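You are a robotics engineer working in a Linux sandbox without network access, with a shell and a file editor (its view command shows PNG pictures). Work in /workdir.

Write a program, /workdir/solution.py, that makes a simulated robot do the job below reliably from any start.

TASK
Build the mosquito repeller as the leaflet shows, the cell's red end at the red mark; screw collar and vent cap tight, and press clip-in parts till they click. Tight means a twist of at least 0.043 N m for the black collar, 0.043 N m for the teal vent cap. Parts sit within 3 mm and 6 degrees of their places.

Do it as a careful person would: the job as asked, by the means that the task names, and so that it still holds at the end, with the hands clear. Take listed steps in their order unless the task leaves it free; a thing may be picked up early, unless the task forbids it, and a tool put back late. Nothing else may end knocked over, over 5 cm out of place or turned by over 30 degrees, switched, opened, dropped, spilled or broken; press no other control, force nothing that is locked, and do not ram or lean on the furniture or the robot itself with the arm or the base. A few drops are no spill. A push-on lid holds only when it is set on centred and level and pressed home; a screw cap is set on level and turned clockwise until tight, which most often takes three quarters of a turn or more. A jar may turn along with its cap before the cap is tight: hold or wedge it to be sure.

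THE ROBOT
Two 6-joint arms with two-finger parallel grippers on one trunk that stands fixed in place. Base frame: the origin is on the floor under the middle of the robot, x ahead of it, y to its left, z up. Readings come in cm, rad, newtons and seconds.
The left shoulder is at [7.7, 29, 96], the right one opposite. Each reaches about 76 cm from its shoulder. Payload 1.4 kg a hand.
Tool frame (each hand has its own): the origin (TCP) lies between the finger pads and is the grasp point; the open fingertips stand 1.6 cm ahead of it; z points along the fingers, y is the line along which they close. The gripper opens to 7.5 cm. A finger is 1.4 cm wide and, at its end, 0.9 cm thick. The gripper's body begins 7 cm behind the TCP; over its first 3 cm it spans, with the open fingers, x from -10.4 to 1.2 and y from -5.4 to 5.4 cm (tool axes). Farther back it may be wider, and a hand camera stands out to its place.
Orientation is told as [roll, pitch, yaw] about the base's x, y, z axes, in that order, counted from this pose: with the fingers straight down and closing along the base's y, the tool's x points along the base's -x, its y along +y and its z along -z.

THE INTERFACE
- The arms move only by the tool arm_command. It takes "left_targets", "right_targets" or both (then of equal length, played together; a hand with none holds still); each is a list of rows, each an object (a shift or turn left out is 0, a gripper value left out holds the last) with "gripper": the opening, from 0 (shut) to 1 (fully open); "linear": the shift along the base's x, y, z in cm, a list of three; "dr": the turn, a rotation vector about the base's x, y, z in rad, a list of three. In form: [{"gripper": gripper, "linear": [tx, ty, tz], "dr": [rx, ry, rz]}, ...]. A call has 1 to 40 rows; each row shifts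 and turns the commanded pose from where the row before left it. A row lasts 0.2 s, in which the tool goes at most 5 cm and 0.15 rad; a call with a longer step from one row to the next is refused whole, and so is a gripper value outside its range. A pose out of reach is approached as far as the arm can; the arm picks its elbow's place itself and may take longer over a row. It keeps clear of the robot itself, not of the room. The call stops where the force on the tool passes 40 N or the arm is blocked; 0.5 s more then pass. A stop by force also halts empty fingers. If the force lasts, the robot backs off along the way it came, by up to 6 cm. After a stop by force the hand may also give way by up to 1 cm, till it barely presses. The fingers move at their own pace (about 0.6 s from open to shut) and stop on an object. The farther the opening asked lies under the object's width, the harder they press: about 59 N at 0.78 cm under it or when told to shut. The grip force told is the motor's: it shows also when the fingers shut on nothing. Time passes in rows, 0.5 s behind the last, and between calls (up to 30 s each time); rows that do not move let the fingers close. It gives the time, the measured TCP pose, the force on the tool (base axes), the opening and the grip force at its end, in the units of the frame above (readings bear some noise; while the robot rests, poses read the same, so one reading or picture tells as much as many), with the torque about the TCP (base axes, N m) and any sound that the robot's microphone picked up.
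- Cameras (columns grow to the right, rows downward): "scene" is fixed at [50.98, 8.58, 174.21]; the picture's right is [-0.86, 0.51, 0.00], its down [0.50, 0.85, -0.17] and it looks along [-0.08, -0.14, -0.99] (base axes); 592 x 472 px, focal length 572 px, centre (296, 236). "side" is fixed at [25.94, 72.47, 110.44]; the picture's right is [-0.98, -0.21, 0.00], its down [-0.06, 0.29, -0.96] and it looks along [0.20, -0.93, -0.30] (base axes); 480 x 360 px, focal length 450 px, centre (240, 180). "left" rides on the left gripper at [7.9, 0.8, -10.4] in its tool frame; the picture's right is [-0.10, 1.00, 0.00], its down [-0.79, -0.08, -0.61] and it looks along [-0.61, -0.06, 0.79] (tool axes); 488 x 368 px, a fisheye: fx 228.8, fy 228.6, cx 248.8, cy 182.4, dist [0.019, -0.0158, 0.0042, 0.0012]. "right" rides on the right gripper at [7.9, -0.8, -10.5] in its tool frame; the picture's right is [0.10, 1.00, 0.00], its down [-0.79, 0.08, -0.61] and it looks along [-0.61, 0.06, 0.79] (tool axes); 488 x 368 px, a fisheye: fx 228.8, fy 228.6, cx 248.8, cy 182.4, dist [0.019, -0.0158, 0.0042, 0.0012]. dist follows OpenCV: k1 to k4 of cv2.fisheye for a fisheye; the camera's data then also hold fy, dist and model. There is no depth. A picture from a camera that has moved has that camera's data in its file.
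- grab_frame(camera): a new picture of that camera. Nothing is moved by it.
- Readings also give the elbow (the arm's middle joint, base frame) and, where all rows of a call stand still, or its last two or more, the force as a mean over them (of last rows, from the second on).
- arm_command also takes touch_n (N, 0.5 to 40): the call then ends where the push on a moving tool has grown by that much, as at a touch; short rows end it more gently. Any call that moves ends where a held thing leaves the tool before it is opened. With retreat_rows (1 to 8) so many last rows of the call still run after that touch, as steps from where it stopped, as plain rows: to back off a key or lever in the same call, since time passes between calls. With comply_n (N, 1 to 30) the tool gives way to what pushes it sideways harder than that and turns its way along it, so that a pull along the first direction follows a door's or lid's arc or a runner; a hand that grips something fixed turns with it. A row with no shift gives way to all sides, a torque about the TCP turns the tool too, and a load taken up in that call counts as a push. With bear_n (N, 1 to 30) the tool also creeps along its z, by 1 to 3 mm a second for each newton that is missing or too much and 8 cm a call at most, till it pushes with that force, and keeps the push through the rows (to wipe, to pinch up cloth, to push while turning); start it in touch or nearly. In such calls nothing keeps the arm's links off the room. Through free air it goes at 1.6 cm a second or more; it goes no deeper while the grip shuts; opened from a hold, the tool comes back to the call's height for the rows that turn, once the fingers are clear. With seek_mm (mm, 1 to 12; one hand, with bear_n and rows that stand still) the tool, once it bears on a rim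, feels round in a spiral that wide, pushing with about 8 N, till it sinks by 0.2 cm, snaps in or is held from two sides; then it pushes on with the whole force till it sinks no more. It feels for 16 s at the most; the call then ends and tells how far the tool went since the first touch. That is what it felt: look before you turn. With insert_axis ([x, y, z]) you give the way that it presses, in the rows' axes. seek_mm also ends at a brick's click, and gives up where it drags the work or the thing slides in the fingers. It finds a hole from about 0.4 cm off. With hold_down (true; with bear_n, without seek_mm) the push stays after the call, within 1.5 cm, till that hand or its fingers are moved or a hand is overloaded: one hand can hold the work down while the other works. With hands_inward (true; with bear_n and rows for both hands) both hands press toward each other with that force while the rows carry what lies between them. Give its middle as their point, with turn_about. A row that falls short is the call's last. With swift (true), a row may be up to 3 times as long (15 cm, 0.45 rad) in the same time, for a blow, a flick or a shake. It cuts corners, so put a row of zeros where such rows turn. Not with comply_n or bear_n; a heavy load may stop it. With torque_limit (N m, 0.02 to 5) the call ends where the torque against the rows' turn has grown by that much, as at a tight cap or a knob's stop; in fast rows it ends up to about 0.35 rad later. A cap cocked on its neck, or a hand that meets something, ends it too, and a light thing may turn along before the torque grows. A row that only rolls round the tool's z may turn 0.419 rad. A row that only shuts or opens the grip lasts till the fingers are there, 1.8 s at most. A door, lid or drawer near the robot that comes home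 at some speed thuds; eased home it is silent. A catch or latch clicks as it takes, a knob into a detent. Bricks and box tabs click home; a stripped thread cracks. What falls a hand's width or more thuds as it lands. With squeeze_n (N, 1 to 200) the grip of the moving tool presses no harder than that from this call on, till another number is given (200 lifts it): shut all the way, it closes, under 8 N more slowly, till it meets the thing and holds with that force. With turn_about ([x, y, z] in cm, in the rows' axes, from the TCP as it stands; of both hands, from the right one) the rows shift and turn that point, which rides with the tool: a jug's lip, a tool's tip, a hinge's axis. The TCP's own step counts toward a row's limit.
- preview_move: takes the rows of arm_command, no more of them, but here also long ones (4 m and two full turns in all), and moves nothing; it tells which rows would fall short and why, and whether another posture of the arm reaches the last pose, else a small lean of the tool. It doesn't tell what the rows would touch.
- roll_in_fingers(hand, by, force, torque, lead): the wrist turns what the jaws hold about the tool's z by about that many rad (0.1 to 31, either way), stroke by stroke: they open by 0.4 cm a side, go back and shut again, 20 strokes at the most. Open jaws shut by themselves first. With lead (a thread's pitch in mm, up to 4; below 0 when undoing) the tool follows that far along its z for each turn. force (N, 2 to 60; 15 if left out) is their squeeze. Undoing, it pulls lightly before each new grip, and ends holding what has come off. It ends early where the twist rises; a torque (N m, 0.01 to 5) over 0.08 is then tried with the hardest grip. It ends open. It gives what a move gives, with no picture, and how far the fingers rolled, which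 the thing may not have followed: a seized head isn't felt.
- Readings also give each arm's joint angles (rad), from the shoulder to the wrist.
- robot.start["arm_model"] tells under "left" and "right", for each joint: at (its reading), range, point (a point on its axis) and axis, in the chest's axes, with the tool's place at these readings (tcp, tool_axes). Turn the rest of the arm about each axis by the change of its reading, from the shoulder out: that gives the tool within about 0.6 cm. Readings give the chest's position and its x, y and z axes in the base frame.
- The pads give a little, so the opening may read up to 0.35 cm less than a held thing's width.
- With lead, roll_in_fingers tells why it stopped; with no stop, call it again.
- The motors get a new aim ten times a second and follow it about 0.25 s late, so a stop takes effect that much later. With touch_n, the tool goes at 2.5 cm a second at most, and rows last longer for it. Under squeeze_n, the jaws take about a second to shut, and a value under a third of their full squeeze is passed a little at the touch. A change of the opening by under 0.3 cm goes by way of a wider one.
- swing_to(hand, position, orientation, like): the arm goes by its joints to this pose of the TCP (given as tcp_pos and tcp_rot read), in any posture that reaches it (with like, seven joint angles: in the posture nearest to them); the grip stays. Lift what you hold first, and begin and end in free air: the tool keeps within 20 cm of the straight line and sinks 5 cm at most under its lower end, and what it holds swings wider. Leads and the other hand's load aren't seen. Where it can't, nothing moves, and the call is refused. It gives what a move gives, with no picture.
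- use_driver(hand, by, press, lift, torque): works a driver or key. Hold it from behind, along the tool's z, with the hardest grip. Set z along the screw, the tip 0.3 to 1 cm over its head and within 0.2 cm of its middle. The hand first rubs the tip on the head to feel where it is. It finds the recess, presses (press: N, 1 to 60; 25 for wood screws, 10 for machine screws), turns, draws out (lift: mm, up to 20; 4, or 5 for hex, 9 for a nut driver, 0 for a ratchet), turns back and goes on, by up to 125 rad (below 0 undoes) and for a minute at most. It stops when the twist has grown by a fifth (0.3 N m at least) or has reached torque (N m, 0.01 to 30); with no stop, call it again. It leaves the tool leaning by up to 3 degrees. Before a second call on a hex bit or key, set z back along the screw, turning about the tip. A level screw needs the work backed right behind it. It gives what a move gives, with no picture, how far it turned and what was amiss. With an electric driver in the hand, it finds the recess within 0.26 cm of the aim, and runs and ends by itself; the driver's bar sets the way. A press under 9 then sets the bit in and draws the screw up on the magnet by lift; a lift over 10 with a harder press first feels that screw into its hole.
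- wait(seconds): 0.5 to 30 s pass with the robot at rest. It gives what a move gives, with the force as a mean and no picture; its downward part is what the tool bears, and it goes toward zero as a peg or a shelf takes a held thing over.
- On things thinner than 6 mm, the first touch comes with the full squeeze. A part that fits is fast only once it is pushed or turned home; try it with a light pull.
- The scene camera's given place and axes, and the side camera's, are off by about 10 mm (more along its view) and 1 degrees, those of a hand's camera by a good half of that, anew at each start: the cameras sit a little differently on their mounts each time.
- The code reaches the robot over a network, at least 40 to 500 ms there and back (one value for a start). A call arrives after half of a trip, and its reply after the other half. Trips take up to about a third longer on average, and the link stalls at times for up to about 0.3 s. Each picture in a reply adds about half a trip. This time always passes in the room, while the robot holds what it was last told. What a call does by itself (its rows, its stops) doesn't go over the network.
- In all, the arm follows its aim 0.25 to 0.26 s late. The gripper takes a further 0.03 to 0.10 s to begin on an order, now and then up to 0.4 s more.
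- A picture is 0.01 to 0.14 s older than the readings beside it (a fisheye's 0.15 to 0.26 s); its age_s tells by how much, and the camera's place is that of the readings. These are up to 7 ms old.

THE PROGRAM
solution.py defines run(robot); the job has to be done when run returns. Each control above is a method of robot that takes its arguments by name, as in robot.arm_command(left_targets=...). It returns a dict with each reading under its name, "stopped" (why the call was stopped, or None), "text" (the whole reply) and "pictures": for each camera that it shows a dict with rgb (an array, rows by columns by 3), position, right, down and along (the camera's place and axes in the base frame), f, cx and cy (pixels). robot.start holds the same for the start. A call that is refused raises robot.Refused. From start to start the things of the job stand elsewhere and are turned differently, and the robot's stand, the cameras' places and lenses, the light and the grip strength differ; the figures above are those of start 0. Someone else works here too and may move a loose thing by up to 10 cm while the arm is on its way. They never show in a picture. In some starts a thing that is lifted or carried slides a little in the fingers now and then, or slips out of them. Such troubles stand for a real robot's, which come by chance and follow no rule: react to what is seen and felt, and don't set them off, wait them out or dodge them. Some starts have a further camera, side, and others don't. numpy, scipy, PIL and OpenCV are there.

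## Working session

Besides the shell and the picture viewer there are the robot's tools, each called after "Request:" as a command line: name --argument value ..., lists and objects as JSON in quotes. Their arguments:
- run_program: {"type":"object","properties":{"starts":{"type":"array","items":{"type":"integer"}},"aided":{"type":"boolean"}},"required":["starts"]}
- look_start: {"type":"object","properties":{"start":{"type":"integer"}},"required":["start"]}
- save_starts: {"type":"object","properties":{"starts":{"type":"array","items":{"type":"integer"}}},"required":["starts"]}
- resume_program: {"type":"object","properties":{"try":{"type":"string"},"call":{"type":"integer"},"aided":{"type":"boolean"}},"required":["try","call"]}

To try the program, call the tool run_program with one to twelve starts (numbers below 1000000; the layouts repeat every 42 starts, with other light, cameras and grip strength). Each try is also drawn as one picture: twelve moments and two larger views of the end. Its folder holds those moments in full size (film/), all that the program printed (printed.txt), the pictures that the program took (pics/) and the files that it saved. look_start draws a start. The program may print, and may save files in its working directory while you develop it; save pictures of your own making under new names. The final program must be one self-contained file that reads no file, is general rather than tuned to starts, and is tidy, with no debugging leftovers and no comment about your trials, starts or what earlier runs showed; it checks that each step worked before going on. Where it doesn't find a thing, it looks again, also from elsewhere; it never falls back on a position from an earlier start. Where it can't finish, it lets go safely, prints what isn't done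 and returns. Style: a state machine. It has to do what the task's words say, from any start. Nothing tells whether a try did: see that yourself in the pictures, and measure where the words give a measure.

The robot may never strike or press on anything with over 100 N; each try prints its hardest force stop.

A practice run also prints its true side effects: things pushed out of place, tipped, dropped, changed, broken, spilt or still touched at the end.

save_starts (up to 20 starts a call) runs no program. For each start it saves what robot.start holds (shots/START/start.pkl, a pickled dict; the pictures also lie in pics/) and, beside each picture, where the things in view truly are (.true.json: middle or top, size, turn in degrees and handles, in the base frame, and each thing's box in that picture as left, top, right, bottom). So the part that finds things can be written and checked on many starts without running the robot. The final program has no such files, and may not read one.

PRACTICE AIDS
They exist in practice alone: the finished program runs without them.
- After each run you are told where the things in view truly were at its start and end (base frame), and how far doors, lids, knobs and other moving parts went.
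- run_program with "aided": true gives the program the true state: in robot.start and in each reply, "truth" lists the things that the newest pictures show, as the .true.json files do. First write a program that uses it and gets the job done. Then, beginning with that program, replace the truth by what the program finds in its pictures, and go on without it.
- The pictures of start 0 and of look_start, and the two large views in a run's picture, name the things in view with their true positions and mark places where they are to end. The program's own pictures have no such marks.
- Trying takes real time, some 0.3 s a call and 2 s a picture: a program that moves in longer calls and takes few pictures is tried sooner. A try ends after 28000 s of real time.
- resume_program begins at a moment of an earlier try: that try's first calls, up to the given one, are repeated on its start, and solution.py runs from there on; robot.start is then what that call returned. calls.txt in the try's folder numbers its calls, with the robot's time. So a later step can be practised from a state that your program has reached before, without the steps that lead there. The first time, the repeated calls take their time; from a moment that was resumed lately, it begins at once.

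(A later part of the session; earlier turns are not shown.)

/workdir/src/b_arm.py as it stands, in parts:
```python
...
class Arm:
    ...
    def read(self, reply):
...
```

```bash
cd /workdir; cat src/i_plan.py src/j_bench.py
```

```text
# ---------------------------------------------------------------- planning grips

FINGERTIP = 1.6
YAWS = np.arange(16) * np.pi / 8
SLACK = np.pi / 18      # a part that is let go at this tilt falls onto its base


def between_fingers(tools, points):
    """For each tool pose: which points lie in front of the fingers' faces."""
    x, _, z = np.moveaxis((points - tools[..., None, :3, 3]) @ tools[..., :3, :3], -1, 0)
    return (z < FINGERTIP - 0.1) & (z > -1.5) & (x < 0.55) & (x > finger_side(z)[0] + 0.15)


def tried_before(hand, tools, shunned):
    """The price for tool poses that are like grips (hand and tool pose) which have failed."""
    return sum(1.5 * (np.abs(tools - tool)[..., :3, :3].max((-1, -2)) < 0.45) for other, tool in shunned if other is hand)


def squared_up(name, T):
    """A round part's pose, turned about its own axis so that its y is level."""
    return T if PARTS[name].turns else T @ pose(about(2, np.arctan2(T[2, 1], T[2, 0])))


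def aligned(name, T, like):
    """A round part's pose, turned about its own axis to be like another."""
    return T if PARTS[name].turns else pose(turn_onto(like[:3, 2], T[:3, 2]) @ like[:3, :3], T[:3, 3])


def gripped(name, T):
    """Where the shutting fingers put a part that had pose T in the tool frame."""
    R, by_ends = T[:3, :3], abs(T[1, 2]) > 0.8
    centre = SHAPES[name].middle if by_ends else PARTS[name].band[1] * EZ
    if by_ends or len(PARTS[name].widths) > 1:
        across = R[:, np.abs(R[1]).argmax()]
        R = turn_onto(across, np.sign(across[1]) * EY) @ R
    else:
        R = turn_onto(R[:, 2], unit(R[:, 2] * [1, 0, 1])) @ R
    return pose(R, apply(T, centre) * [1, 0, 1] - R @ centre)


def seat_poses(name, carrier):
    """The poses in which the part is home in its carrier."""
    part = PARTS[name]
    turns = np.arange(part.turns) * 2 * np.pi / part.turns if part.turns else YAWS
    return carrier.T @ part.seat @ pose(about(2, turns))


@dataclass
class Leg:
    """One grip by one hand, which takes a part to one of some equivalent poses."""
    hand: Hand
    grip: np.ndarray
    width: float
    goals: np.ndarray
    final: bool
    cost: float


class Planner:
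    """Finds the cheapest way from where a part lies to its seat, setting it down three times at the most.

    Costs are kept for each hand, direction of closing and kind of grip (tilt, depth and offset).
    A bold planner also tries grips off the middle and close to other things.
    """

    def __init__(self, name, bench, bold=False):
        self.name, self.part, self.shape, self.bench, self.bold = name, PARTS[name], SHAPES[name], bench, bold
        self.relief, part = bench.relief(name), self.part
        tilts, depths, offsets = (g.ravel() for g in np.meshgrid(
            np.arange(-18, 18) * np.pi / 18 if not bold else np.arange(-36, 36) * np.pi / 36,
            [-0.15, 0.05, 0.25, 0.45, 0.8, 1.5], [0, -0.3, 0.3] if bold else [0]))
        R = about(1, tilts) @ DOWN
        kinds = pose(R, part.band[1] * EZ + R[..., 2] * (depths - FINGERTIP)[:, None] + R[..., 0] * offsets[:, None])
        flank = np.outer(np.linspace(part.band[0], part.band[2], 40), EZ)
        contact = between_fingers(kinds, flank).mean(1) * (part.band[2] - part.band[0])
        contact = np.minimum(contact, 5 * np.maximum(depths, 0) + 2 * np.cos(tilts) ** 2)
        firm = contact > 0.28
        self.weakness = 0.5 / np.minimum(contact[firm], 1.6) + np.abs(offsets[firm])
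        closings = YAWS if len(part.widths) == 1 else np.arange(4) * QUARTER
        self.widths = np.resize(part.widths, len(closings))
        self.grips = pose(about(2, closings))[:, None] @ kinds[firm]
        traits = np.c_[tilts, depths, offsets][firm]
        apart = [np.abs(wrap(traits[:, None] + [turn, 0, 0] - traits)).sum(2) for turn in (-SLACK, SLACK)]
        self.beside = [np.where(d.min(1) < 0.01, d.argmin(1), np.arange(len(d))) for d in apart]

    def room(self, T, width, gap, tight=False):
        return np.concatenate([self.relief.close_room(batch, width, min(Arm.OPEN, width + gap), tight)
                               for batch in np.array_split(T, 1 + len(T) // 2000)])

    def costs(self, poses, lift, kinds=True, narrow=False, upright=2):
        """For part poses: the cost of each grip with each hand; infinite where it can't be done."""
        tool_z, tool_y = (np.einsum("pi,aki->pak", poses[:, 2, :3], self.grips[..., :3, k]) for k in (2, 1))
        high = (poses @ [0, 0, self.part.band[1], 1])[:, 2, None, None] > TABLE + 4
        likely = (np.abs(tool_y) < (0.75 if narrow else 0.3)) & (-tool_z > np.where(high, 0.1, 0.45)) & kinds
        cost = np.full((len(self.bench.hands), *likely.shape), np.inf, np.float32)
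        for width in set(self.widths) - {np.inf}:
            at = np.nonzero(likely & (self.widths == width)[:, None])
            T = poses[at[0]] @ self.grips[at[1:]]
            reach = np.array([np.minimum(hand.cal.solve(T)[1], hand.cal.solve(shifted(T, lift * EZ))[1])
                              for hand in self.bench.hands])
            price, open_ = np.full(len(T), np.inf), reach.max(0) > 0.05
            for gap, tight, extra in ((1.6, False, 0), (0.7, False, 0.5), (0.5, True, 1.5))[:1 + narrow + (narrow and self.bold)]:
                room = self.room(T[open_], width, gap, tight)
                price[open_] = np.where(room > 0.03, extra + 3 * np.maximum(0.3 - room, 0), np.inf)
                open_ &= np.isinf(price)
            price += upright * np.arccos(np.minimum(-tool_z[at], 1)) ** 2 + 4 * tool_y[at] ** 2
            for k in range(len(cost)):
                cost[(k, *at)] = np.where(reach[k] > 0.05, price + 3 * np.maximum(0.3 - reach[k], 0), np.inf)
        return cost

    def steady_rests(self):
        if self.name in ("cell", "wick"):
            return [LYING]
        return [rest for rest in self.part.rests if np.abs(rest[2]).max() > 0.99 and rest[2, 2] > -0.9]

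    def stops(self, rests, *wishes):
        """Poses in which the part can be set down on a flat, free spot, some near given points, and a price for each."""
        pad = self.bench.pad.T[:3, 3]
        spots = (pad * [1, 1, 0] + table_grid((-10, -21), (8, 24), 1.0)).reshape(-1, 3)
        levels = self.relief.height(spots, self.relief.exact)
        around = self.relief.height(spots[:, None] + 4 * about(2, YAWS)[..., 0], self.relief.coarse)
        crowd = (around - levels[:, None]).clip(0, 4).mean(1) + 99 * (levels > TABLE + PAD_TOP + 0.1)
        wishes = [(np.clip(pad[0], 33, 38), 0.3 * pad[1]), pad[:2] - [3, 5], *(point[:2] for point in wishes)]
        found = []
        for rest in rests:
            outline = self.shape.edges[::1 + len(self.shape.edges) // 60, :3]
            low = (outline @ rest[2]) < (outline @ rest[2]).min() + 0.4
            for yaw in YAWS if len(self.part.widths) > 1 or abs(rest[2, 2]) < 0.99 else [0]:
                poses = laid(self.shape, np.tile(about(2, yaw) @ rest, (len(spots), 1, 1)), spots, levels)
                X = outline @ poses[0, :3, :3].T + poses[:, None, :3, 3]
                free = self.relief.height(X, self.relief.coarse).max(1) < levels + 0.1
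                free &= (over(self.bench.pad, X[:, low], 1.0) | (levels < TABLE + 0.1)[:, None]).all(1)
                free[free] = norm(X[free][:, low, None, :2] - pad[:2] - HOLLOWS, axis=3).min((1, 2), initial=9) > 1.3
                for wish in wishes:
                    price = norm(spots[:, :2] - wish, axis=1) + 4 * crowd + 99 * ~free
                    k = price.argmin()
                    if price[k] < 99:
                        found.append((squared_up(self.name, poses[k]), 0.2 * crowd[k] + 0.5 * (rest is not self.part.rests[0])))
                        free &= norm(spots - spots[k], axis=1) > 3
        return np.array([T for T, _ in found]).reshape(-1, 4, 4), np.array([price for _, price in found])

    def turns(self):
        return pose(about(2, [0] if self.part.turns else YAWS))

    def any_turn(self, cost):
        """Costs where the part may be turned about its own axis at will."""
        return np.broadcast_to(cost.min(-2, keepdims=True), cost.shape) if not self.part.turns else cost

    def homes(self, seats):
        """The cost of each grip at the seat. A screwed part needs room for strokes."""
        X = apply(seats[0], self.shape.skin[:, :3])
        lift = (self.relief.height(X, self.relief.exact) - X[:, 2]).max() + 1.5
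        home = self.costs(shifted(seats[:self.part.turns or 1], self.part.spare * EZ), lift, narrow=True, upright=12).min(1)
        if self.part.fixing == SCREW:
            home = np.max([np.roll(home, k, 1) for k in range(4)], 0)
        return 2 * self.any_turn(home)

    def first_leg(self, shunned=()):
        """The next grip on the way to the seat, or None."""
        start = squared_up(self.name, self.bench.things[self.name].T)
        seats = seat_poses(self.name, self.bench.things[self.part.carrier])
        pick, home = self.costs(start[None], 3.0, narrow=True)[:, 0] + self.weakness, self.homes(seats)
        for costs, hand in zip(pick, self.bench.hands):
            costs += tried_before(hand, start @ self.grips, shunned)
        options = [(pick + home, seats, True)]
        stops, here, there = (), start[:3, 3], seats[0, :3, 3]
        if (pick + home).min() > 4.5 and np.isfinite(pick).any():
            stops, prices = self.stops(self.steady_rests(), here, there, (here + there) / 2)
        if len(stops):
            useful = np.isfinite(pick).any((0, 1)) | np.isfinite(home).any((0, 1)) | (self.weakness < 1)
            take = self.any_turn(self.costs(stops, 3.0, useful | useful[self.beside].any(0)))
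            put = np.minimum(take, np.minimum(*(take[..., k] for k in self.beside)) + 0.7)
            onward = (take + (home + self.weakness)[:, None]).min((0, 2, 3)) + prices + 3
            for _ in range(2):
                later = (put + onward[:, None, None]).min(1) + self.weakness
                onward = np.minimum(onward, (take + later[:, None]).min((0, 2, 3)) + prices + 4)
            k = ((pick[:, None] + put).min((0, 2, 3)) + onward).argmin()
            options.append((pick + put[:, k] + onward[k], stops[k] @ self.turns(), False))
        cost, goals, final = min(options, key=lambda option: option[0].min())
        if not np.isfinite(cost).any():
            return None
        h, a, k = np.unravel_index(cost.argmin(), cost.shape)
        return Leg(self.bench.hands[h], self.grips[a, k], self.widths[a], goals, final, cost.min())


def freeing_leg(name, bench, shunned=()):
    """Any pinch that gets a part out of a tight place, or None. It has no goal of its own."""
    T, shape, relief = squared_up(name, bench.things[name].T), SHAPES[name], bench.relief(name)
    X = apply(T, np.vstack([shape.skin[::1 + len(shape.skin) // 400, :3], shape.edges[shape.edges[:, 15] < SIDE, :3]]))
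    tilts, depths, offsets = (g.ravel() for g in np.meshgrid(
        np.arange(-3, 6) * np.pi / 18, np.arange(-0.35, 0.36, 0.07) * np.ptp(X[:, 2]), np.arange(-0.6, 0.61, 0.2) * shape.radius))
    legs = []
    for axis, side, lean in product(T[:3, :3].T, (-1, 1), (0, -0.2, 0.2)):
        if abs(axis[2]) > 0.72:
            continue
        frame = about(2, np.arctan2(-side * axis[0], side * axis[1])) @ about(0, lean)
        R, y = frame @ about(1, tilts) @ DOWN, X @ frame[:, 1]
        tools = pose(R, X.mean(0) + np.c_[offsets, 0 * offsets, -depths] @ frame.T - FINGERTIP * R[..., 2])
        faced, shallower = (between_fingers(shifted(tools, rise * frame[:, 2]), X) for rise in (0, 0.2))
        low, high, inner_low, inner_high = (sign * np.where(mask, sign * y, -999).max(1) for mask in (faced, shallower) for sign in (-1, 1))
        contacts = [faced & (np.abs(y - end[:, None]) < 0.08) for end in (low, high)]
        near, far = (mask @ X / np.maximum(mask.sum(1), 1)[:, None] for mask in contacts)
        skew, widths = angle_between(unit(far - near), frame[:, 1]), high - low
        firm = (skew < 0.5) & (inner_high - inner_low > np.maximum(widths - 0.15, 0.5)) & (widths < Arm.OPEN - 0.6)
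        if not firm.any():
            continue
        tools = shifted(tools, np.outer((low + high) / 2 - tools[:, :3, 3] @ frame[:, 1], frame[:, 1]))[firm]
        least, most = widths[firm].min(), widths[firm].max()
        cost = (2 * tilts ** 2 + 2 * skew + np.abs(offsets) / shape.radius + 2 / (1 + np.minimum(*(mask.sum(1) for mask in contacts))))[firm]
        cost += 3 * abs(lean) + 99 * (relief.close_room(tools, least, most + 0.5, tight=True) < 0.03)
        cost += 1.5 * (relief.close_room(tools, least, most + 1.0) < 0.1)
        for hand in bench.hands:
            reach = np.minimum(hand.cal.solve(tools)[1], hand.cal.solve(shifted(tools, 3 * EZ))[1])
            total = cost + 3 * np.maximum(0.3 - reach, 0) + 99 * (reach < 0.05) + tried_before(hand, tools, shunned)
            k = total.argmin()
            legs.append(Leg(hand, inverse(T) @ tools[k], widths[firm][k], None, False, total[k]))
    return min((leg for leg in legs if leg.cost < 99), key=lambda leg: leg.cost, default=None)


def better_place(bench):
    """A grip on the foot's socket and a shift that slide the foot to where the left hand works at ease, or None."""
    foot, hand, relief = bench.things["foot"], bench.hands[0], bench.relief("foot")

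    def distance(shifts):
        marks = apply(foot.T, [(SOCKET_X, 0, 0), (0, 0, 0), (BAY_X - 2, 0, 0)])
        return norm((marks + shifts[:, None] - hand.chain.base)[..., :2], axis=2).max(1)

    shifts = (table_grid((-14, -4), (0, 16), 1.0) * [1, 1, 0]).reshape(-1, 3)
    rim = apply(foot.T, foot.shape.edges[::3, :3])
    ends, pad = rim + shifts[:, None], bench.pad.T[:3, 3]
    swept = rim + (shifts[:, None] * np.linspace(0.1, 1, 16)[:, None])[:, :, None]
    cost = np.maximum(distance(shifts) - 38, 0) + 0.2 * norm(shifts, axis=1)
    cost += 3 * (relief.height(swept[:, 4:], relief.coarse) > TABLE + 0.1).any((1, 2))
    cost += 99 * ((relief.height(swept, relief.fine) > TABLE + 0.1).any((1, 2))
                  | (ends[..., 0].min(1) < pad[0] - 15) | (ends[..., 1].mean(1) > pad[1] + 40))
    shift = shifts[cost.argmin()]
    if cost.min() > 99 or distance(np.zeros((1, 3)))[0] < max(43, distance(shift[None])[0] + 2):
        return None
    closings, tilts = (g.ravel() for g in np.meshgrid(np.arange(4), np.arange(-3, 5) * np.pi / 18))
    R = about(2, closings * QUARTER) @ about(1, tilts) @ DOWN
    tips = [SOCKET_X, 0, FOOT_TOP + 0.15] + np.outer(0.6 * np.abs(np.sin(tilts)), EZ)
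    tools, widths = foot.T @ pose(R, tips - FINGERTIP * R[..., 2]), np.where(closings % 2, 4.88, 4.26)
    reach = np.min([hand.cal.solve(shifted(tools, d))[1] for d in (0 * EZ, 3 * EZ, shift)], 0)
    room = np.min([relief.close_room(shifted(tools, share * shift), 4.2, 6.6) for share in (0, 0.5, 1)], 0)
    cost = 2 * tilts ** 2 + 3 * np.maximum(0.3 - reach, 0) + 99 * ((reach < 0.05) | (room < 0))
    k = cost.argmin()
    return Leg(hand, inverse(foot.T) @ tools[k], widths[k], shifted(foot.T, shift), False, cost[k]) if cost[k] < 99 else None


# ---------------------------------------------------------------- what is where

LYING_STILL = spread(0.15, 0.15, 0.005, 0.001, 0.001, 0.03)
SEATED = spread(0.04, 0.04, 0.03, 0.006, 0.006, 0.01)
SURVEY = {"right": [((-2, -8), 0), ((-1, -20), -0.6), ((-2, -2), 0.5), ((1, -16), 0.4)],
          "left": [((-2, 8), 0), ((-3, 26), 0.3), ((-2, 2), -0.4), ((1, 22), -0.7)]}
FOUND, SURE = 0.4, 0.75


class Bench:
    """The things on the table, as the hands' cameras have seen them. The pad fixes the frame."""

    def __init__(self, robot):
        self.hands = [Hand(robot, name) for name in ("left", "right")]
        self.things, self.lost, self.views = {"trunk": Thing("trunk", np.eye(4))}, {}, []
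        views = [hand.view_of(robot.start["pictures"][hand.name]) for hand in self.hands]
        self.place_pad(views + [View(robot.start["pictures"]["scene"])])
        self.lost, self.sought = {name: None for name in PARTS}, set()

    def place_pad(self, views):
        grid = table_grid((25, -35), (65, 20), 1)
        maps = [pad_evidence(view, shifted(np.tile(view.T, (grid.size // 3, 1, 1)), -grid.reshape(-1, 3)), 1.6) for view in views]
        total = sum(cv2.dilate(m.reshape(grid.shape[:2]), np.ones((5, 5))) for m in maps)
        self.pad = self.things["pad"] = Thing("pad", pose(t=grid.reshape(-1, 3)[cv2.GaussianBlur(total, (0, 0), 1.5).argmax()]))
        self.things["leaflet"] = Thing("leaflet", pose(about(1, -0.94), (12.8, 9.5, 0)), base=self.pad)

    @property
    def scene(self):
        return list(self.things.values())

    def relief(self, *without):
        """The heights to keep above; where a lost part may be, that is its own height."""
        things, blanket = [thing for thing in self.scene if thing.name not in without], 0
        for name, place in self.lost.items():
            height = np.ptp(SHAPES[name].corners[:, 2]) + PAD_TOP
            if place is None:
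                blanket = max(blanket, min(height, 9))
            else:
                things.append(Thing("area", pose(t=(*place[:2], TABLE)), shape=Shape(WOOD, 9).drum(13, 0, height)))
        return Relief(things, blanket)

    def use(self, hand):
        """Gets the other hand out of the way."""
        for other in self.hands:
            if other is not hand:
                other.park(self.relief())

    def place(self, found):
        """Notes where a part is; what is fitted to it goes along."""
        self.lost.pop(found.name, None)
        self.sought.discard(found.name)
        for thing in self.scene:
            if thing.base and thing.base.name == found.name:
                thing.base = found
        self.things[found.name] = found

    def lose(self, name):
        self.lost[name] = self.things.pop(name).middle

    def look(self, hand, name=None):
        """Takes a picture and fits the camera, the held part and the things in view to it.

        Returns the view; the named part gets a rating of how well it was seen.
        """
        view = hand.snap()
        if hand.held:
            hand.check_grip(view)
            view = view.without([Thing(hand.held.name, view.T @ inverse(hand.mount) @ hand.held.T)], 5)
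        expected, prior, scene = view.T, view.cov, self.scene
        near = [thing for thing in scene if thing.name in PARTS and norm(thing.middle - view.eye) < 32
                and view.shows(view.project(apply(thing.T, thing.shape.corners))).mean() > 0.2]
        located = hand.locate(view, [self.pad, *near], scene)
        if name in self.things:
            target = self.things[name].base or self.things[name]
            target.cov = target.cov + spread(0.3, 0.3, 0, 0, 0, 0.05)
            group = [thing for thing in scene if target in (thing, thing.base)]
            start = nudged(target.T, best_nudge(view, group, scene, target.T[:3, 3], target.cov))
            adjust([view], group, [target], scene, FINE[1:], [start])
        if located:
            loose = [thing for thing in scene if thing.name in PARTS and not thing.base and any(thing in (t, t.base) for t in near)]
            for thing in loose:
                thing.cov = LYING_STILL.copy() if thing.level else thing.cov + spread(*[0.1] * 3, *[0.02] * 3)
            start, view.T = view.T, expected
            adjust([view], [self.pad, *near], [view, *loose], scene, (3, 2, 2), [start])
            hand.cal.learn(view.sensitivity, prior, gap(view.T, expected), view.cov + spread(*[0.02] * 3, *[0.001] * 3))
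            self.balance(hand, view)
            self.views = [*self.views[-11:], view]
        if name in self.things:
            self.things[name].rating = rating(self.things[name], [view], scene)
        return view

    def measure(self, name, view):
        """A fitted part as the view shows it, and how far that is from its place."""
        home, scene = self.things[name], self.scene
        pivot = lever(home.T[:3, 3] - home.middle)
        seen = Thing(name, home.T, pivot @ spread(0.04, 0.04, 0.3, 0.04, 0.04, 0.01) @ pivot.T)
        searched = Thing(name, home.T, seen.cov)
        adjust([view], [seen], [seen], scene, FINE[2:])
        adjust([view], [searched], [searched], scene, FINE[2:], [nudged(home.T, best_nudge(view, [home], scene, home.T[:3, 3], seen.cov))])
        seen.rating, searched.rating = (rating(thing, [view], scene) for thing in (seen, searched))
        best = searched if searched.rating > seen.rating + 0.15 else seen
        return best, norm(apply(best.T, home.shape.corners) - apply(home.T, home.shape.corners), axis=1).max()

    def check_around(self, view, point, needed=None):
        """Gives up the places of loose parts near a point that the view does not confirm."""
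        strays = {needed} if needed and self.things[needed].rating < FOUND and not self.things[needed].base else set()
        for thing in self.scene:
            if thing.name in PARTS and not thing.base and norm(thing.middle[:2] - point[:2]) < 20:
                shown = view.skin(thing, self.scene)[2].sum()
                if shown > max(40, 0.4 * view.skin(thing, [], masked=False)[2].sum()) and rating(thing, [view], self.scene) < 0.1:
                    strays.add(thing.name)
        for name in strays:
            self.lose(name)
        if strays:
            self.views = [view]
            raise Trouble("no longer in its place: " + ", ".join(PARTS[name].title for name in strays))

    def balance(self, hand, view):
        """Takes the pad's colour as the camera's grey."""
        uv = view.skin(self.pad, self.scene)[0]
        if len(uv) > 300 and len(hand.whites) < 6:
            hand.whites.append(np.median(view.sample(uv), 0))
            hand.white[:] = np.median(hand.whites, 0)
            for old in self.views:
                old.maps.pop("colours", None)

    def look_at(self, hand, point, distance, **where):
        relief = self.relief()
        T, cost = hand.vantage(point, distance, relief, **where)
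        if cost < 100:
            self.use(hand)
            hand.travel(T, relief)
            self.look(hand)

    def nearest_hand(self, point):
        return min(self.hands, key=lambda hand: norm(point - hand.chain.base) + 15 * bool(hand.held))

    def search(self, name, grid):
        """Looks for a part in the recent views and keeps it if it is found."""
        found, foot = [], self.things.get("foot")
        for platform in (self.pad, foot) if self.views else ():
            if platform is self.pad or foot and name != "foot" and over(foot, grid, -1).any() and not (found and found[0].rating > FOUND):
                found = sorted(found + Search(name, self.views, self.scene, platform).run(grid), key=lambda thing: -thing.rating)
        if found and found[0].rating > FOUND:
            self.place(found[0])
        elif name in self.things:
            self.lose(name)
        return found[0] if found else None

    def survey(self, turn=0.0):
        """Looks over the whole table and searches it for the parts that are lost."""
        self.views, centre = [], self.pad.T[:3, 3]
        for hand in reversed(self.hands):
            for offset, bearing in SURVEY[hand.name]:
                self.look_at(hand, centre + [*offset, 0], 33, bearing=bearing + turn)
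        grid, guesses = table_grid(centre[:2] - [16, 34], centre[:2] + [13, 42], 0.4), {}
        for name in [name for name in PARTS if name in self.lost]:
            guesses[name] = self.search(name, grid)
        for name, guess in guesses.items():
            if name in self.lost and guess:
                self.lost[name] = guess.middle

    def inspect(self, name, point, reach, distance, turn=0.0):
        """Looks at a place from two sides, and searches it for a part."""
        hand = self.nearest_hand(point)
        self.views = []
        for bearing, slant in ((-0.6, 0.45), (0.6, 0.7)):
            self.look_at(hand, point, distance, bearing=bearing + wrap(turn, 1.5), slant=slant)
        return self.search(name, table_grid(point[:2] - reach, point[:2] + reach, 0.3))

    def find_lost(self, turn, needed):
        """Looks for lost parts around where they were, and for those that are needed now all over the table."""
        for name, place in list(self.lost.items()):
            if place is not None and (name in needed or name not in self.sought):
                self.sought.add(name)
                self.inspect(name, place, 13, 27, turn)
        if set(needed) & set(self.lost):
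            self.survey(wrap(turn + 0.3, 1.2))
```

```bash
cd /workdir; cat dev/devrun.py dev/lg.sh; cat dev/lib.py
```

```text
"""dev wrapper: logging, checkpoints, picture records"""
import os,sys
os.environ['OMP_NUM_THREADS']=os.environ['OPENBLAS_NUM_THREADS']='1'
import lib,re,traceback,json
from lib import *
class Rob:
    def __init__(s,r,n=0): s.r=r;s.n=n;s.start=r.start;s.Refused=r.Refused;s.truth={};s.clock=0;s.note(r.start)
    def note(s,rep):
        s.clock=rep.get('clock',s.clock);s.last=rep
        t=rep.get('truth')
        if t:
            for x in (t['things'] if isinstance(t,dict) else t):
                if x['name'] in SHORT: s.truth[SHORT[x['name']]]=x
    def __getattr__(s,k):
        f=getattr(s.r,k)
        def g(**a):
            rep=f(**a);s.n+=k!='preview_move';s.note(rep);print(s.n,k,{x:y for x,y in a.items() if 'targets' not in x},*[l for l in rep['text'].splitlines() if not re.match('chest|(left|right)_(elbow|joint)|truth',l)],sep=' | ',file=CALLS,flush=True)
            extra=[l for l in rep['text'].splitlines() if re.search('sound|heard|click|thud|crack|short|reach|clear',l,re.I) and 'seek' not in a]
            if extra or rep.get('stopped'): P('   !!',(rep.get('stopped') or '').split('; the comm')[0],*extra)
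            return rep
        return g
def P(*a): print(*[f'{x:.2f}' if isinstance(x,(float,np.floating)) else x for x in a],file=LOG,flush=True)
QUIET=False;LIMIT=1500
MM=np.array([10,10,10,57.3,57.3,57.3])
def f1(v): return '['+' '.join('%.1f'%x for x in v)+']'
def record(view,things,tag,at,size):
    im=cv2.hconcat([closeup(view,at,size,240),closeup(view,at,size,240,things)]);cv2.imwrite(f'L{ROB.n:04d}_{tag}.png',im[...,::-1])
def closeup(v,X,size,n=260,things=()):
    z=unit(X-v.eye);r=unit(np.cross(z,EZ));dn=np.cross(z,r);a,b=np.meshgrid(*[np.linspace(-size,size,n)]*2)
    uv=v.project(X+a[...,None]*r+b[...,None]*dn).astype(np.float32);im=cv2.remap(v.image,uv,None,cv2.INTER_CUBIC)
    im=(255*np.clip(im/np.percentile(im,99.5),0,1)**.8).astype(np.uint8)
    for t in things:
        Q=v.contour(t,things)[0]-v.eye;Q=Q*(norm(X-v.eye)/(Q@z))[:,None]
        for p in Q: cv2.circle(im,tuple(np.round((np.array([p@r,p@dn])/size+1)/2*(n-1)*16).astype(int)),10,(255,0,255),-1,cv2.LINE_AA,4)
    return im
def true_rel(name,ref='foot'):
    t,f=ROB.truth.get(name),ROB.truth.get(ref)
    if not t or not f: return ''
    d=(np.array(t['centre'])-f['centre'])@about(2,np.radians(f['yaw']));return f"TRUE {name} rel {d[0]:.2f} {d[1]:.2f} z{t['foot_top_z'][0]-75:.1f}-{t['foot_top_z'][1]-75:.1f} t{t['tilt']} y{wrap(t['yaw']-f['yaw'],360):.0f}"
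_look=Bench.look
_snap=Hand.snap
def snap(hand):
    v=_snap(hand)
    if BENCH is not None:
        keep=BENCH.views;BENCH.views=[]
        Pk(open(f'K{ROB.n:04d}.pkl','wb')).dump((BENCH,hand.name,LOOKING,pack(ROB.last['pictures'][hand.name]),ROB.truth));BENCH.views=keep
    return v
Hand.snap=snap;BENCH=ROB=None
def replay(f):
    """bench, hand, name, truth; hand.snap gives the recorded picture"""
    b,h,name,pic,tr=Up(open(f,'rb')).load();hand=b.hands[h=='right'];pic=unpack(pic);hand.snap=lambda:hand.view_of(pic);return b,hand,name,tr
def look(b,hand,name=None):
    global BENCH,LOOKING
    BENCH,LOOKING=b,name
    e=hand.tool;t0=b.things[name].T if name in b.things else None;h0=hand.held.T if hand.held else None
    v=_look(b,hand,name);o=[f'  #{ROB.n} look {hand.name[0]}','' if b.views and b.views[-1] is v else 'NOLOC',f1(gap(hand.tool,e)*MM)]
    things=b.scene
    if name in b.things: t=b.things[name];o+=[name,t.rating,f1(gap(t.T,t0)*MM)];at,size=t.middle,min(t.shape.radius,4)+1
    if hand.held:
        o+=['held',hand.held.rating,f1(gap(hand.held.T,h0)*MM)];w=Thing(hand.held.name,v.T@inverse(hand.mount)@hand.held.T);things=things+[w];at,size=w.middle-.5*EZ,w.shape.radius+1
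    if name in b.things or hand.held:
        u=copy(v);u.free=hand.view_of(ROB.last['pictures'][hand.name]).free if 'pictures' in ROB.last and ROB.last['pictures'] else v.free;record(u,things,name or 'held',at,size)
    if not QUIET or 'NOLOC' in o: P(*o)
    return v
Bench.look=look
_search=Bench.search
def search(b,name,grid):
    t=_search(b,name,grid);tr=ROB.truth.get(name);e='';bad=False
    if t and tr and 'pad' in ROB.truth: e=f1((t.middle-b.pad.middle-tr['centre']+ROB.truth['pad']['centre'])*10)+f" tilt {np.degrees(np.arccos(np.clip(t.T[2,2],-1,1))):.0f}/{tr['tilt']} yaw {np.degrees(np.arctan2(t.T[1,0],t.T[0,0])):.0f}/{tr['yaw']}"
    if e: bad=norm(t.middle-b.pad.middle-tr['centre']+ROB.truth['pad']['centre'])>.3 or abs(np.degrees(np.arccos(np.clip(t.T[2,2],-1,1)))-tr['tilt'])>8 or (PARTS[name].turns and abs(wrap(np.degrees(np.arctan2(t.T[1,0],t.T[0,0]))-tr['yaw'],360/PARTS[name].turns))>6 and tr['tilt']<30)
    if not QUIET or not t or t.rating<.5 or bad: P('  search',name,t and t.rating,e)
    return t
Bench.search=search
_measure=Bench.measure
def measure(b,name,view):
    t,e=_measure(b,name,view);P('  seen',name,t.rating,'err',e,f1(gap(t.T,b.things[name].T)*MM));return t,e
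Bench.measure=measure
_follow=Arm.follow
def follow(h,path,opening=None,free=True,ease=True):
    _follow(h,path,opening,free,ease)
    if not ease: TW.append('%.2f'%h.twist+'*'*('snap' in h.heard))
Arm.follow=follow;TW=[]
_settle=Arm.settle
def settle(h,T,point=(0,0,0),**k):
    n=ROB.n;r=_settle(h,T,point,**k);ROB.settled=(ROB.n-n,f1(np.r_[apply(T,point)-apply(h.tool,point),gap(T,h.tool)[3:]]*MM));return r
Arm.settle=settle
lib.print=P
class Pk(pickle.Pickler):
    def persistent_id(s,o):
        if isinstance(o,Rob): return 'rob'
        if isinstance(o,Shape): return next((k for k,v in SHAPES.items() if v is o),None)
class Up(pickle.Unpickler):
    def persistent_load(s,k): return ROB if k=='rob' else SHAPES[k]
def checkpoint(job,state):
    import gzip
    b=job.bench;keep=b.views;b.views=[]
    try: Pk(open(f'ck{ROB.n:04d}.pkl','wb')).dump((job,state.__name__,ROB.n,ROB.truth))
    except Exception as e: os.remove(f'ck{ROB.n:04d}.pkl')
    b.views=keep
def begin(robot,resume=None):
    global LOG,CALLS,ROB
    LOG=open('log.txt','w');CALLS=open('replies.txt','w');ROB=Rob(robot)
    if resume:
        job,state,ROB.n,ROB.truth=Up(open(resume,'rb')).load();return job,getattr(job,state)
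    job=Job(ROB);return job,job.survey
def status(job):
    h=job.leg.hand;o=[]
    if h.held and job.leg.final and hasattr(job,'turn'):
        try: o+=[f1(job.offset()*10),'r%.1f/%.1f'%(job.bench.things[job.part.carrier].rating,h.held.rating)]
        except Exception: pass
    return o+[true_rel(job.name)[10+len(job.name):]]
def drive(job,state,until=None):
    while state:
        n=state.__name__;o=[]
        if n=='pick': o=[job.name,job.leg.hand.name,'final' if job.leg.final else 'free' if job.leg.goals is None else 'stop',f'tilt={np.degrees(np.arccos(-(squared_up(job.name,job.bench.things[job.name].T)@job.leg.grip)[2,2])):.0f}',job.leg.cost,f't={ROB.clock:.0f}']
        elif n in VERBOSE: o=status(job)
        if n not in('locate','plan','approach','set_down','align','sink','release') or not QUIET: P(f'{n.upper()} #{ROB.n}',*o)
        if TW: P('  twists',*TW);TW.clear()
        checkpoint(job,state)
        if ROB.n>LIMIT: P('LIMIT');return
        if until and until(job,state): return
        try: state=job.step(state) if hasattr(job,'step') else state()
        except Exception: P(traceback.format_exc()[-700:]);return
VERBOSE=('align','insert','sink','press','screw','release','check')
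_routine=Arm.routine
def routine(h,c,**a):
    t=ROB.clock;r=_routine(h,c,**a);P('  routine %.0fs'%(ROB.clock-t),*[l[:150] for l in r['text'].splitlines() if not re.match('clock|chest|left|right|truth|stopped|heard',l)]);return r
Arm.routine=routine
for d in /workdir/runs/$1*; do echo "== ${d##*/}"; cut -c1-${2:-200} $d/log.txt; done
import glob,pickle,os,sys,time
def source(skip=()): return ''.join(open(f).read() for f in sorted(glob.glob('/workdir/src/*.py')) if os.path.basename(f)[0] not in skip)
open("/tmp/_joined.py","w").write(source());exec(compile(source(),"/tmp/_joined.py","exec"))
np.set_printoptions(precision=2,suppress=True,linewidth=190)
NAMES=dict(foot='weighted heater foot',cell='green heater cell',refill='amber refill',wick='beige wick',cover='teal cell cover',holder='white wick holder',collar='black collar',shell='white heater shell',ring='brown heating ring',cap='teal vent cap',button='orange button cap',lens='green lamp lens',pad='grey parts pad')
SHORT={v:k for k,v in NAMES.items()}
def start_of(s): return pickle.load(open(f'/workdir/shots/{s}/start.pkl','rb'))
def truth_of(s):
    import json
    return {SHORT[t['name']]:t for f in glob.glob(f'/workdir/shots/{s%42}/pics/*.true.json') for t in json.load(open(f))['things'] if t['name'] in SHORT}
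def pack(p): return {**p,'rgb':cv2.imencode('.png',p['rgb'])[1]}
def unpack(p): return {**p,'rgb':cv2.imdecode(p['rgb'],1)}
def stream(f):
    with open(f,'rb') as h:
        while True:
            try: yield pickle.load(h)
            except EOFError: return
def tile(ims,cols):
    h=max(i.shape[0] for i in ims);w=max(i.shape[1] for i in ims)
    M=np.zeros((h*((len(ims)+cols-1)//cols),w*cols,3),np.uint8)
    for k,i in enumerate(ims): M[k//cols*h:k//cols*h+i.shape[0],k%cols*w:k%cols*w+i.shape[1]]=i
    return M
def save(f,im): cv2.imwrite('/workdir/v/'+f,im[...,::-1])
def draw(v,things,z=1,scene=None,at=None,size=None,gain=1,dots=True):
    im=np.clip(v.image*gain*(.6+.4*v.free[...,None]),0,255).astype(np.uint8);o=np.zeros(2)
    if at is not None: o=np.array(at)-size/2/z
    im=cv2.warpAffine(im,np.array([[z,0,-o[0]*z],[0,z,-o[1]*z]],float),(size,size) if size else (int(im.shape[1]*z),int(im.shape[0]*z)),flags=cv2.INTER_CUBIC)
    for t in things if dots else ():
        for u in v.contour(t,things if scene is None else scene)[1]: cv2.circle(im,tuple(np.round((u-o)*z*16).astype(int)),10,(255,0,255),-1,cv2.LINE_AA,4)
    return im
class Fake:
    def __init__(s,st): s.start=st
```

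```bash
cd /workdir; cat > build.py <<'EOF'
import glob,sys
src=''.join(open(f).read() for f in sorted(glob.glob('/workdir/src/*.py')))
open(sys.argv[1] if len(sys.argv)>1 else '/workdir/solution.py','w').write(src)
EOF
python3 build.py /tmp/sol.py; python3 -m pyflakes /tmp/sol.py 2>&1 | head; python3 -c "import pylint" ; nproc; free -g; cat src/h_find.py
```

```text
python3.13: No module named pyflakes
2
               total        used        free      shared  buff/cache   available
Mem:               3           0           3           0           0           3
Swap:              0           0           0


# ---------------------------------------------------------------- finding parts

RESTING = spread(0.3, 0.3, 0.01, 0.002, 0.002, 0.2)
LEANING = spread(0.3, 0.3, 0.3, 0.2, 0.2, 0.2)


def over(platform, X, inset=0.0):
    """Which points lie over the pad or the foot."""
    return (np.abs((X[..., :2] - platform.T[:2, 3]) @ platform.T[:2, :2]) < platform.shape.corners[:, :2].max(0) - inset).all(-1)


def laid(shape, R, middle, level):
    """Poses with attitudes R, the shape's middle over given points and its lowest point at a level."""
    T = pose(R, middle - R @ shape.middle)
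    T[..., 2, 3] = level - (R[..., 2, :] @ shape.corners.T).min(-1)
    return T


def trust(view, X):
    return np.minimum(1.0, (22 / norm(X - view.eye, axis=-1)) ** 2)


class Search:
    """Looks for one part in some views: colour tells where, and edges tell exactly how it lies.

    The part may lie on the table or on a platform: the pad, or the foot with what is fitted to it.
    """

    def __init__(self, name, views, scene, platform=None):
        self.name, self.shape, self.part = name, SHAPES[name], PARTS[name]
        self.scene = [thing for thing in scene if thing.name != name]
        self.platform, self.on_foot = platform, platform and platform.name == "foot"
        self.top = FOOT_TOP if self.on_foot else PAD_TOP
        parts = [thing for thing in self.scene if thing.name in PARTS
                 and (platform not in (thing, thing.base) or not self.on_foot or thing.shape.colour == self.shape.colour)]
        leaflet = [thing for thing in scene if thing.name == "leaflet"]
        self.all = [(view, blanked, blanked.without(leaflet)) for view in views for blanked in [view.without(parts)]]
        self.near = self.all
        skin = self.shape.skin[self.shape.skin[:, 7] != UNKNOWN]
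        self.skin = skin[np.random.default_rng(0).permutation(len(skin))[:100]]

    def peaks(self, grid, count):
        """Where on the table the views agree that there is something of the part's colour."""
        level = np.where(over(self.platform, grid), self.top, 0)
        size = np.sort(np.ptp(self.shape.corners, axis=0))
        score = -1
        for height in (0.5 * size[0], min(2, 0.7 * np.ptp(self.shape.corners[:, 2]))):
            X = grid + (level + height)[..., None] * EZ
            votes, voters = 0, 0.2
            for _, _, view in self.all:
                uv, weight = view.project(X), trust(view, X)
                votes, voters = votes + weight * view.likeness(uv, self.shape.colour), voters + weight * view.shows(uv)
            score = np.maximum(score, votes / voters)
        score, peaks = cv2.GaussianBlur(score, (0, 0), 0.25 * size[1] / (grid[1, 0, 0] - grid[0, 0, 0])), []
        while len(peaks) < count and score.max() > (0 if peaks else -0.2):
            peaks.append(grid.reshape(-1, 3)[score.argmax()])
            score[norm(grid - peaks[-1], axis=-1) < self.shape.radius + 0.5] = -1
        return peaks

    def focus(self, point):
        order = np.argsort([norm(view.eye - point) + 99 * ~view.shows(view.project(point + 2 * EZ)) for _, view, _ in self.all])
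        self.near = [self.all[k] for k in order[:4]]

    def scores(self, poses, edges=1.0):
        """For many poses: how well skin colours and edges fit, on average over the views."""
        turn, shift = np.swapaxes(poses[:, :3, :3], 1, 2), poses[:, None, :3, 3]
        X, normals = self.skin[:, :3] @ turn + shift, self.skin[:, 3:6] @ turn
        total = weights = 0
        for _, view, coloured in self.near:
            facing = np.maximum(normals @ unit(view.eye - X[0].mean(0)), 0)
            score = 4 * (coloured.likeness(view.project(X), self.skin[:, 7].astype(int)) * facing) @ self.skin[:, 6] / self.skin[:, 6].sum()
            if edges:
                eyes = ((view.eye - shift) @ poses[:, :3, :3])[:, 0]
                points, along, _, _, _, shown = self.shape.outline(eyes, 1 + len(self.shape.edges) // 110)
                uv = view.project(points @ turn + shift)
                tangent = view.project((points + 0.05 * along) @ turn + shift) - uv
                score += 2 * edges * (view.edginess(uv, tangent) * shown).mean(1)
            total, weights = total + trust(view, X[0, 0]) * score, weights + trust(view, X[0, 0])
        return total / weights

    def climb(self, poses, starts, sigma, plan):
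        """A random search that narrows down; plan gives, for each round, tries and the weight of edges."""
        rng, best = np.random.default_rng(0), np.atleast_2d(starts)
        for k, (count, edges) in enumerate(plan):
            tries = np.vstack([best, best[rng.integers(len(best), size=count)] + rng.normal(size=(count, len(sigma))) * sigma * 0.6 ** k])
            scores = self.scores(poses(tries), edges)
            best = tries[np.argsort(-scores)[:max(3, count // 12)]]
        return scores.max(), poses(best)[0]

    def resting(self, rest, point, level, near):
        def poses(p):
            return laid(self.shape, about(2, p[:, 2]) @ rest, np.c_[p[:, :2], 0 * p[:, 0]], level)
        plain = self.part.turns == 0 and abs(rest[2, 2]) > 0.99
        starts = np.c_[np.tile(point[:2], (24, 1)), np.arange(24) * np.pi / 12]
        plan = [(40, 0), (30, 0), (20, 1)] if plain else [(240, 0), (120, 0), (80, 1), (50, 1), (40, 1)]
        return self.climb(poses, starts, np.array([near, near, 0.3]), plan)

    def guesses(self, peak):
        """Poses around a peak that fit: (score, pose, covariance, how odd it would be)."""
        near = 0.3 + 0.15 * self.shape.radius
        levels = [TABLE] * int(~over(self.platform, peak, 2 * near)) + [TABLE + self.top] * int(over(self.platform, peak, -2 * near))
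        found = [(*self.resting(rest, peak, level, near), RESTING, 0.06 * (k > 0) + 0.06 * (rest[2, 2] < -0.9))
                 for (k, rest), level in product(enumerate(self.part.rests), levels)]
        found.sort(key=lambda guess: guess[3] - guess[0])
        found = found[:3]
        by_rim = over(self.platform, peak, -self.shape.radius - 1) and not over(self.platform, peak, self.shape.radius)
        if self.on_foot or by_rim and self.name != "foot":
            def poses(p):
                R = Rotation.from_rotvec(p[:, 3:]).as_matrix()
                return pose(R, p[:, :3] - R @ self.shape.middle)
            for T in (found[0][1], laid(self.shape, self.part.rests[0], peak, TABLE + self.top - 0.8)):
                start = np.r_[apply(T, self.shape.middle), rotation_vector(T[:3, :3])]
                plan = [(300, 0), (200, 0), (120, 1), (80, 1), (60, 1)]
                found.append((*self.climb(poses, start, np.array([0.4] * 3 + [0.4, 0.4, 0.6]), plan), LEANING, 0.12))
        best = max(guess[0] for guess in found)
        return [(like, cov, odd + 0.06 * (cov is LEANING and like[2, 2] < -0.3))
                for score, T, cov, odd in found if score > best - 0.2 for like in self.lookalikes(T, cov is LEANING)]

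    def lookalikes(self, T, leaning):
        """Poses that fill nearly the same space."""
        turns = about(2, {"shell": [0, QUARTER], "refill": [0, QUARTER], "foot": [0, np.pi]}.get(self.name, [0]))
        if self.name != "cover" and (leaning or abs(T[2, 2]) < 0.2):
            turns = [*turns, *(INVERTED @ turns)]
        return [T @ pose(turn, self.shape.middle - turn @ self.shape.middle) for turn in turns]

    def trial(self, T, cov, odd):
        thing, views = Thing(self.name, T, cov, level=cov is not LEANING), [view for view, _, _ in self.near]
        edges = refine(thing, views, self.scene)
        return thing, edges, colour_match(thing, [view for _, _, view in self.near], self.scene), odd

    def rated(self, trials):
        """The trials' things with their ratings, best first."""
        most_edges, most_area = (max(1, *(trial[k][1] for trial in trials)) for k in (1, 2))
        for thing, edges, colour, odd in trials:
            thing.rating = 1.3 * (edges[0] - 0.35 * edges[1]) / most_edges + colour[0] / most_area - odd
        return sorted((trial[0] for trial in trials), key=lambda thing: -thing.rating)

    def run(self, grid):
        """Candidates over a grid of table points, best first."""
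        found = []
        if self.part.hollow and not self.on_foot:
            hollow = self.platform.T[:3, 3] + [*self.part.hollow[:2], 0]
            if norm(grid - hollow, axis=-1).min() < 1:
                self.focus(hollow)
                T = self.resting(self.part.rests[0], hollow, TABLE + PAD_TOP - self.part.hollow[2], 0.03)[1]
                found = self.rated([self.trial(T, spread(0.1, 0.1, 0.01, 0.005, 0.005, 0.2), -0.15)])
        for peak in self.peaks(grid, 3):
            if max((thing.rating for thing in found), default=0) > 0.7:
                break
            self.focus(peak)
            found += self.rated([self.trial(*guess) for guess in self.guesses(peak)])
        return sorted(found, key=lambda thing: -thing.rating)


def colour_match(thing, views, scene):
    """The summed likeness of a thing's visible skin, and that skin's area (px)."""
    skins = [(view, *view.skin(thing, scene)) for view in views]
    return np.sum([(view.likeness(uv, colours) @ area, area.sum()) for view, uv, colours, area in skins], 0)


def turned_to_tabs(ring, views):
    """The ring's pose with its x through the two silver tabs, which are bluer than the rest."""
    turns = about(2, np.arange(72) * np.pi / 72)
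    X = apply(ring.T, np.array([(r, y, 2.2) for r in (-1.15, -0.9, 0.9, 1.15) for y in (-0.08, 0.08)]) @ turns.transpose(0, 2, 1))
    score = np.zeros(len(turns))
    for view in views:
        if unit(view.eye - ring.middle) @ ring.T[:3, 2] > 0.3:
            uv = view.project(X)
            blue = view.sample(uv) @ [-1, 0, 1] / (view.sample(uv).sum(-1) + 10)
            shown = view.shows(uv)
            score += trust(view, ring.middle) ** 2 * ((blue - np.median(blue[shown]) if shown.any() else 0 * blue) * shown).sum(1)
    return ring.T @ pose(turns[score.argmax()])


def turned_to_mark(thing, views, scene):
    """The pose of the shell or the refill, turned half round if its window or label is on the other side."""
    skin = thing.shape.skin
    mark = skin[~np.isin(skin[:, 7], (thing.shape.colour, UNKNOWN))]

    def evidence(T):
        X, total = apply(T, mark[:, :3] + 0.05 * mark[:, 3:6]), 0
        for view in views:
            uv, facing = view.project(X), unit(view.eye - X[0]) @ T[:3, :3] @ mark[0, 3:6]
            contrast = view.likeness(uv, int(mark[0, 7])) - view.likeness(uv, thing.shape.colour)
            clear = view.unhidden(X, [other for other in scene if other.name != thing.name])
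            total += max(facing - 0.1, 0) * trust(view, X[0]) * (contrast * clear).mean()
        return total

    return max((thing.T, thing.T @ pose(about(2, np.pi))), key=evidence)


def refine(thing, views, scene, reaches=(4, 3, 2, 2)):
    """Fits one thing to views that stay as they are."""
    if thing.name in ("ring", "shell", "refill"):
        prior = thing.cov
        adjust(views, [thing], [thing], scene, reaches[:2])
        thing.T, thing.cov = turned_to_tabs(thing, views) if thing.name == "ring" else turned_to_mark(thing, views, scene), prior
    return adjust(views, [thing], [thing], scene, reaches)[thing.name]


def rating(thing, views, scene):
    """How well a thing fits the views as it stands: about 1 if it is there, below 0 if not."""
    matched, seen = adjust(views, [thing], [], scene, [2])[thing.name]
    likeness, area = colour_match(thing, views, scene)
    return 1.3 * (matched - 0.35 * seen) / max(seen, 1) + likeness / max(area, 1)Traceback (most recent call last):
  File "<string>", line 1, in <module>
    import pylint
ModuleNotFoundError: No module named 'pylint'
```

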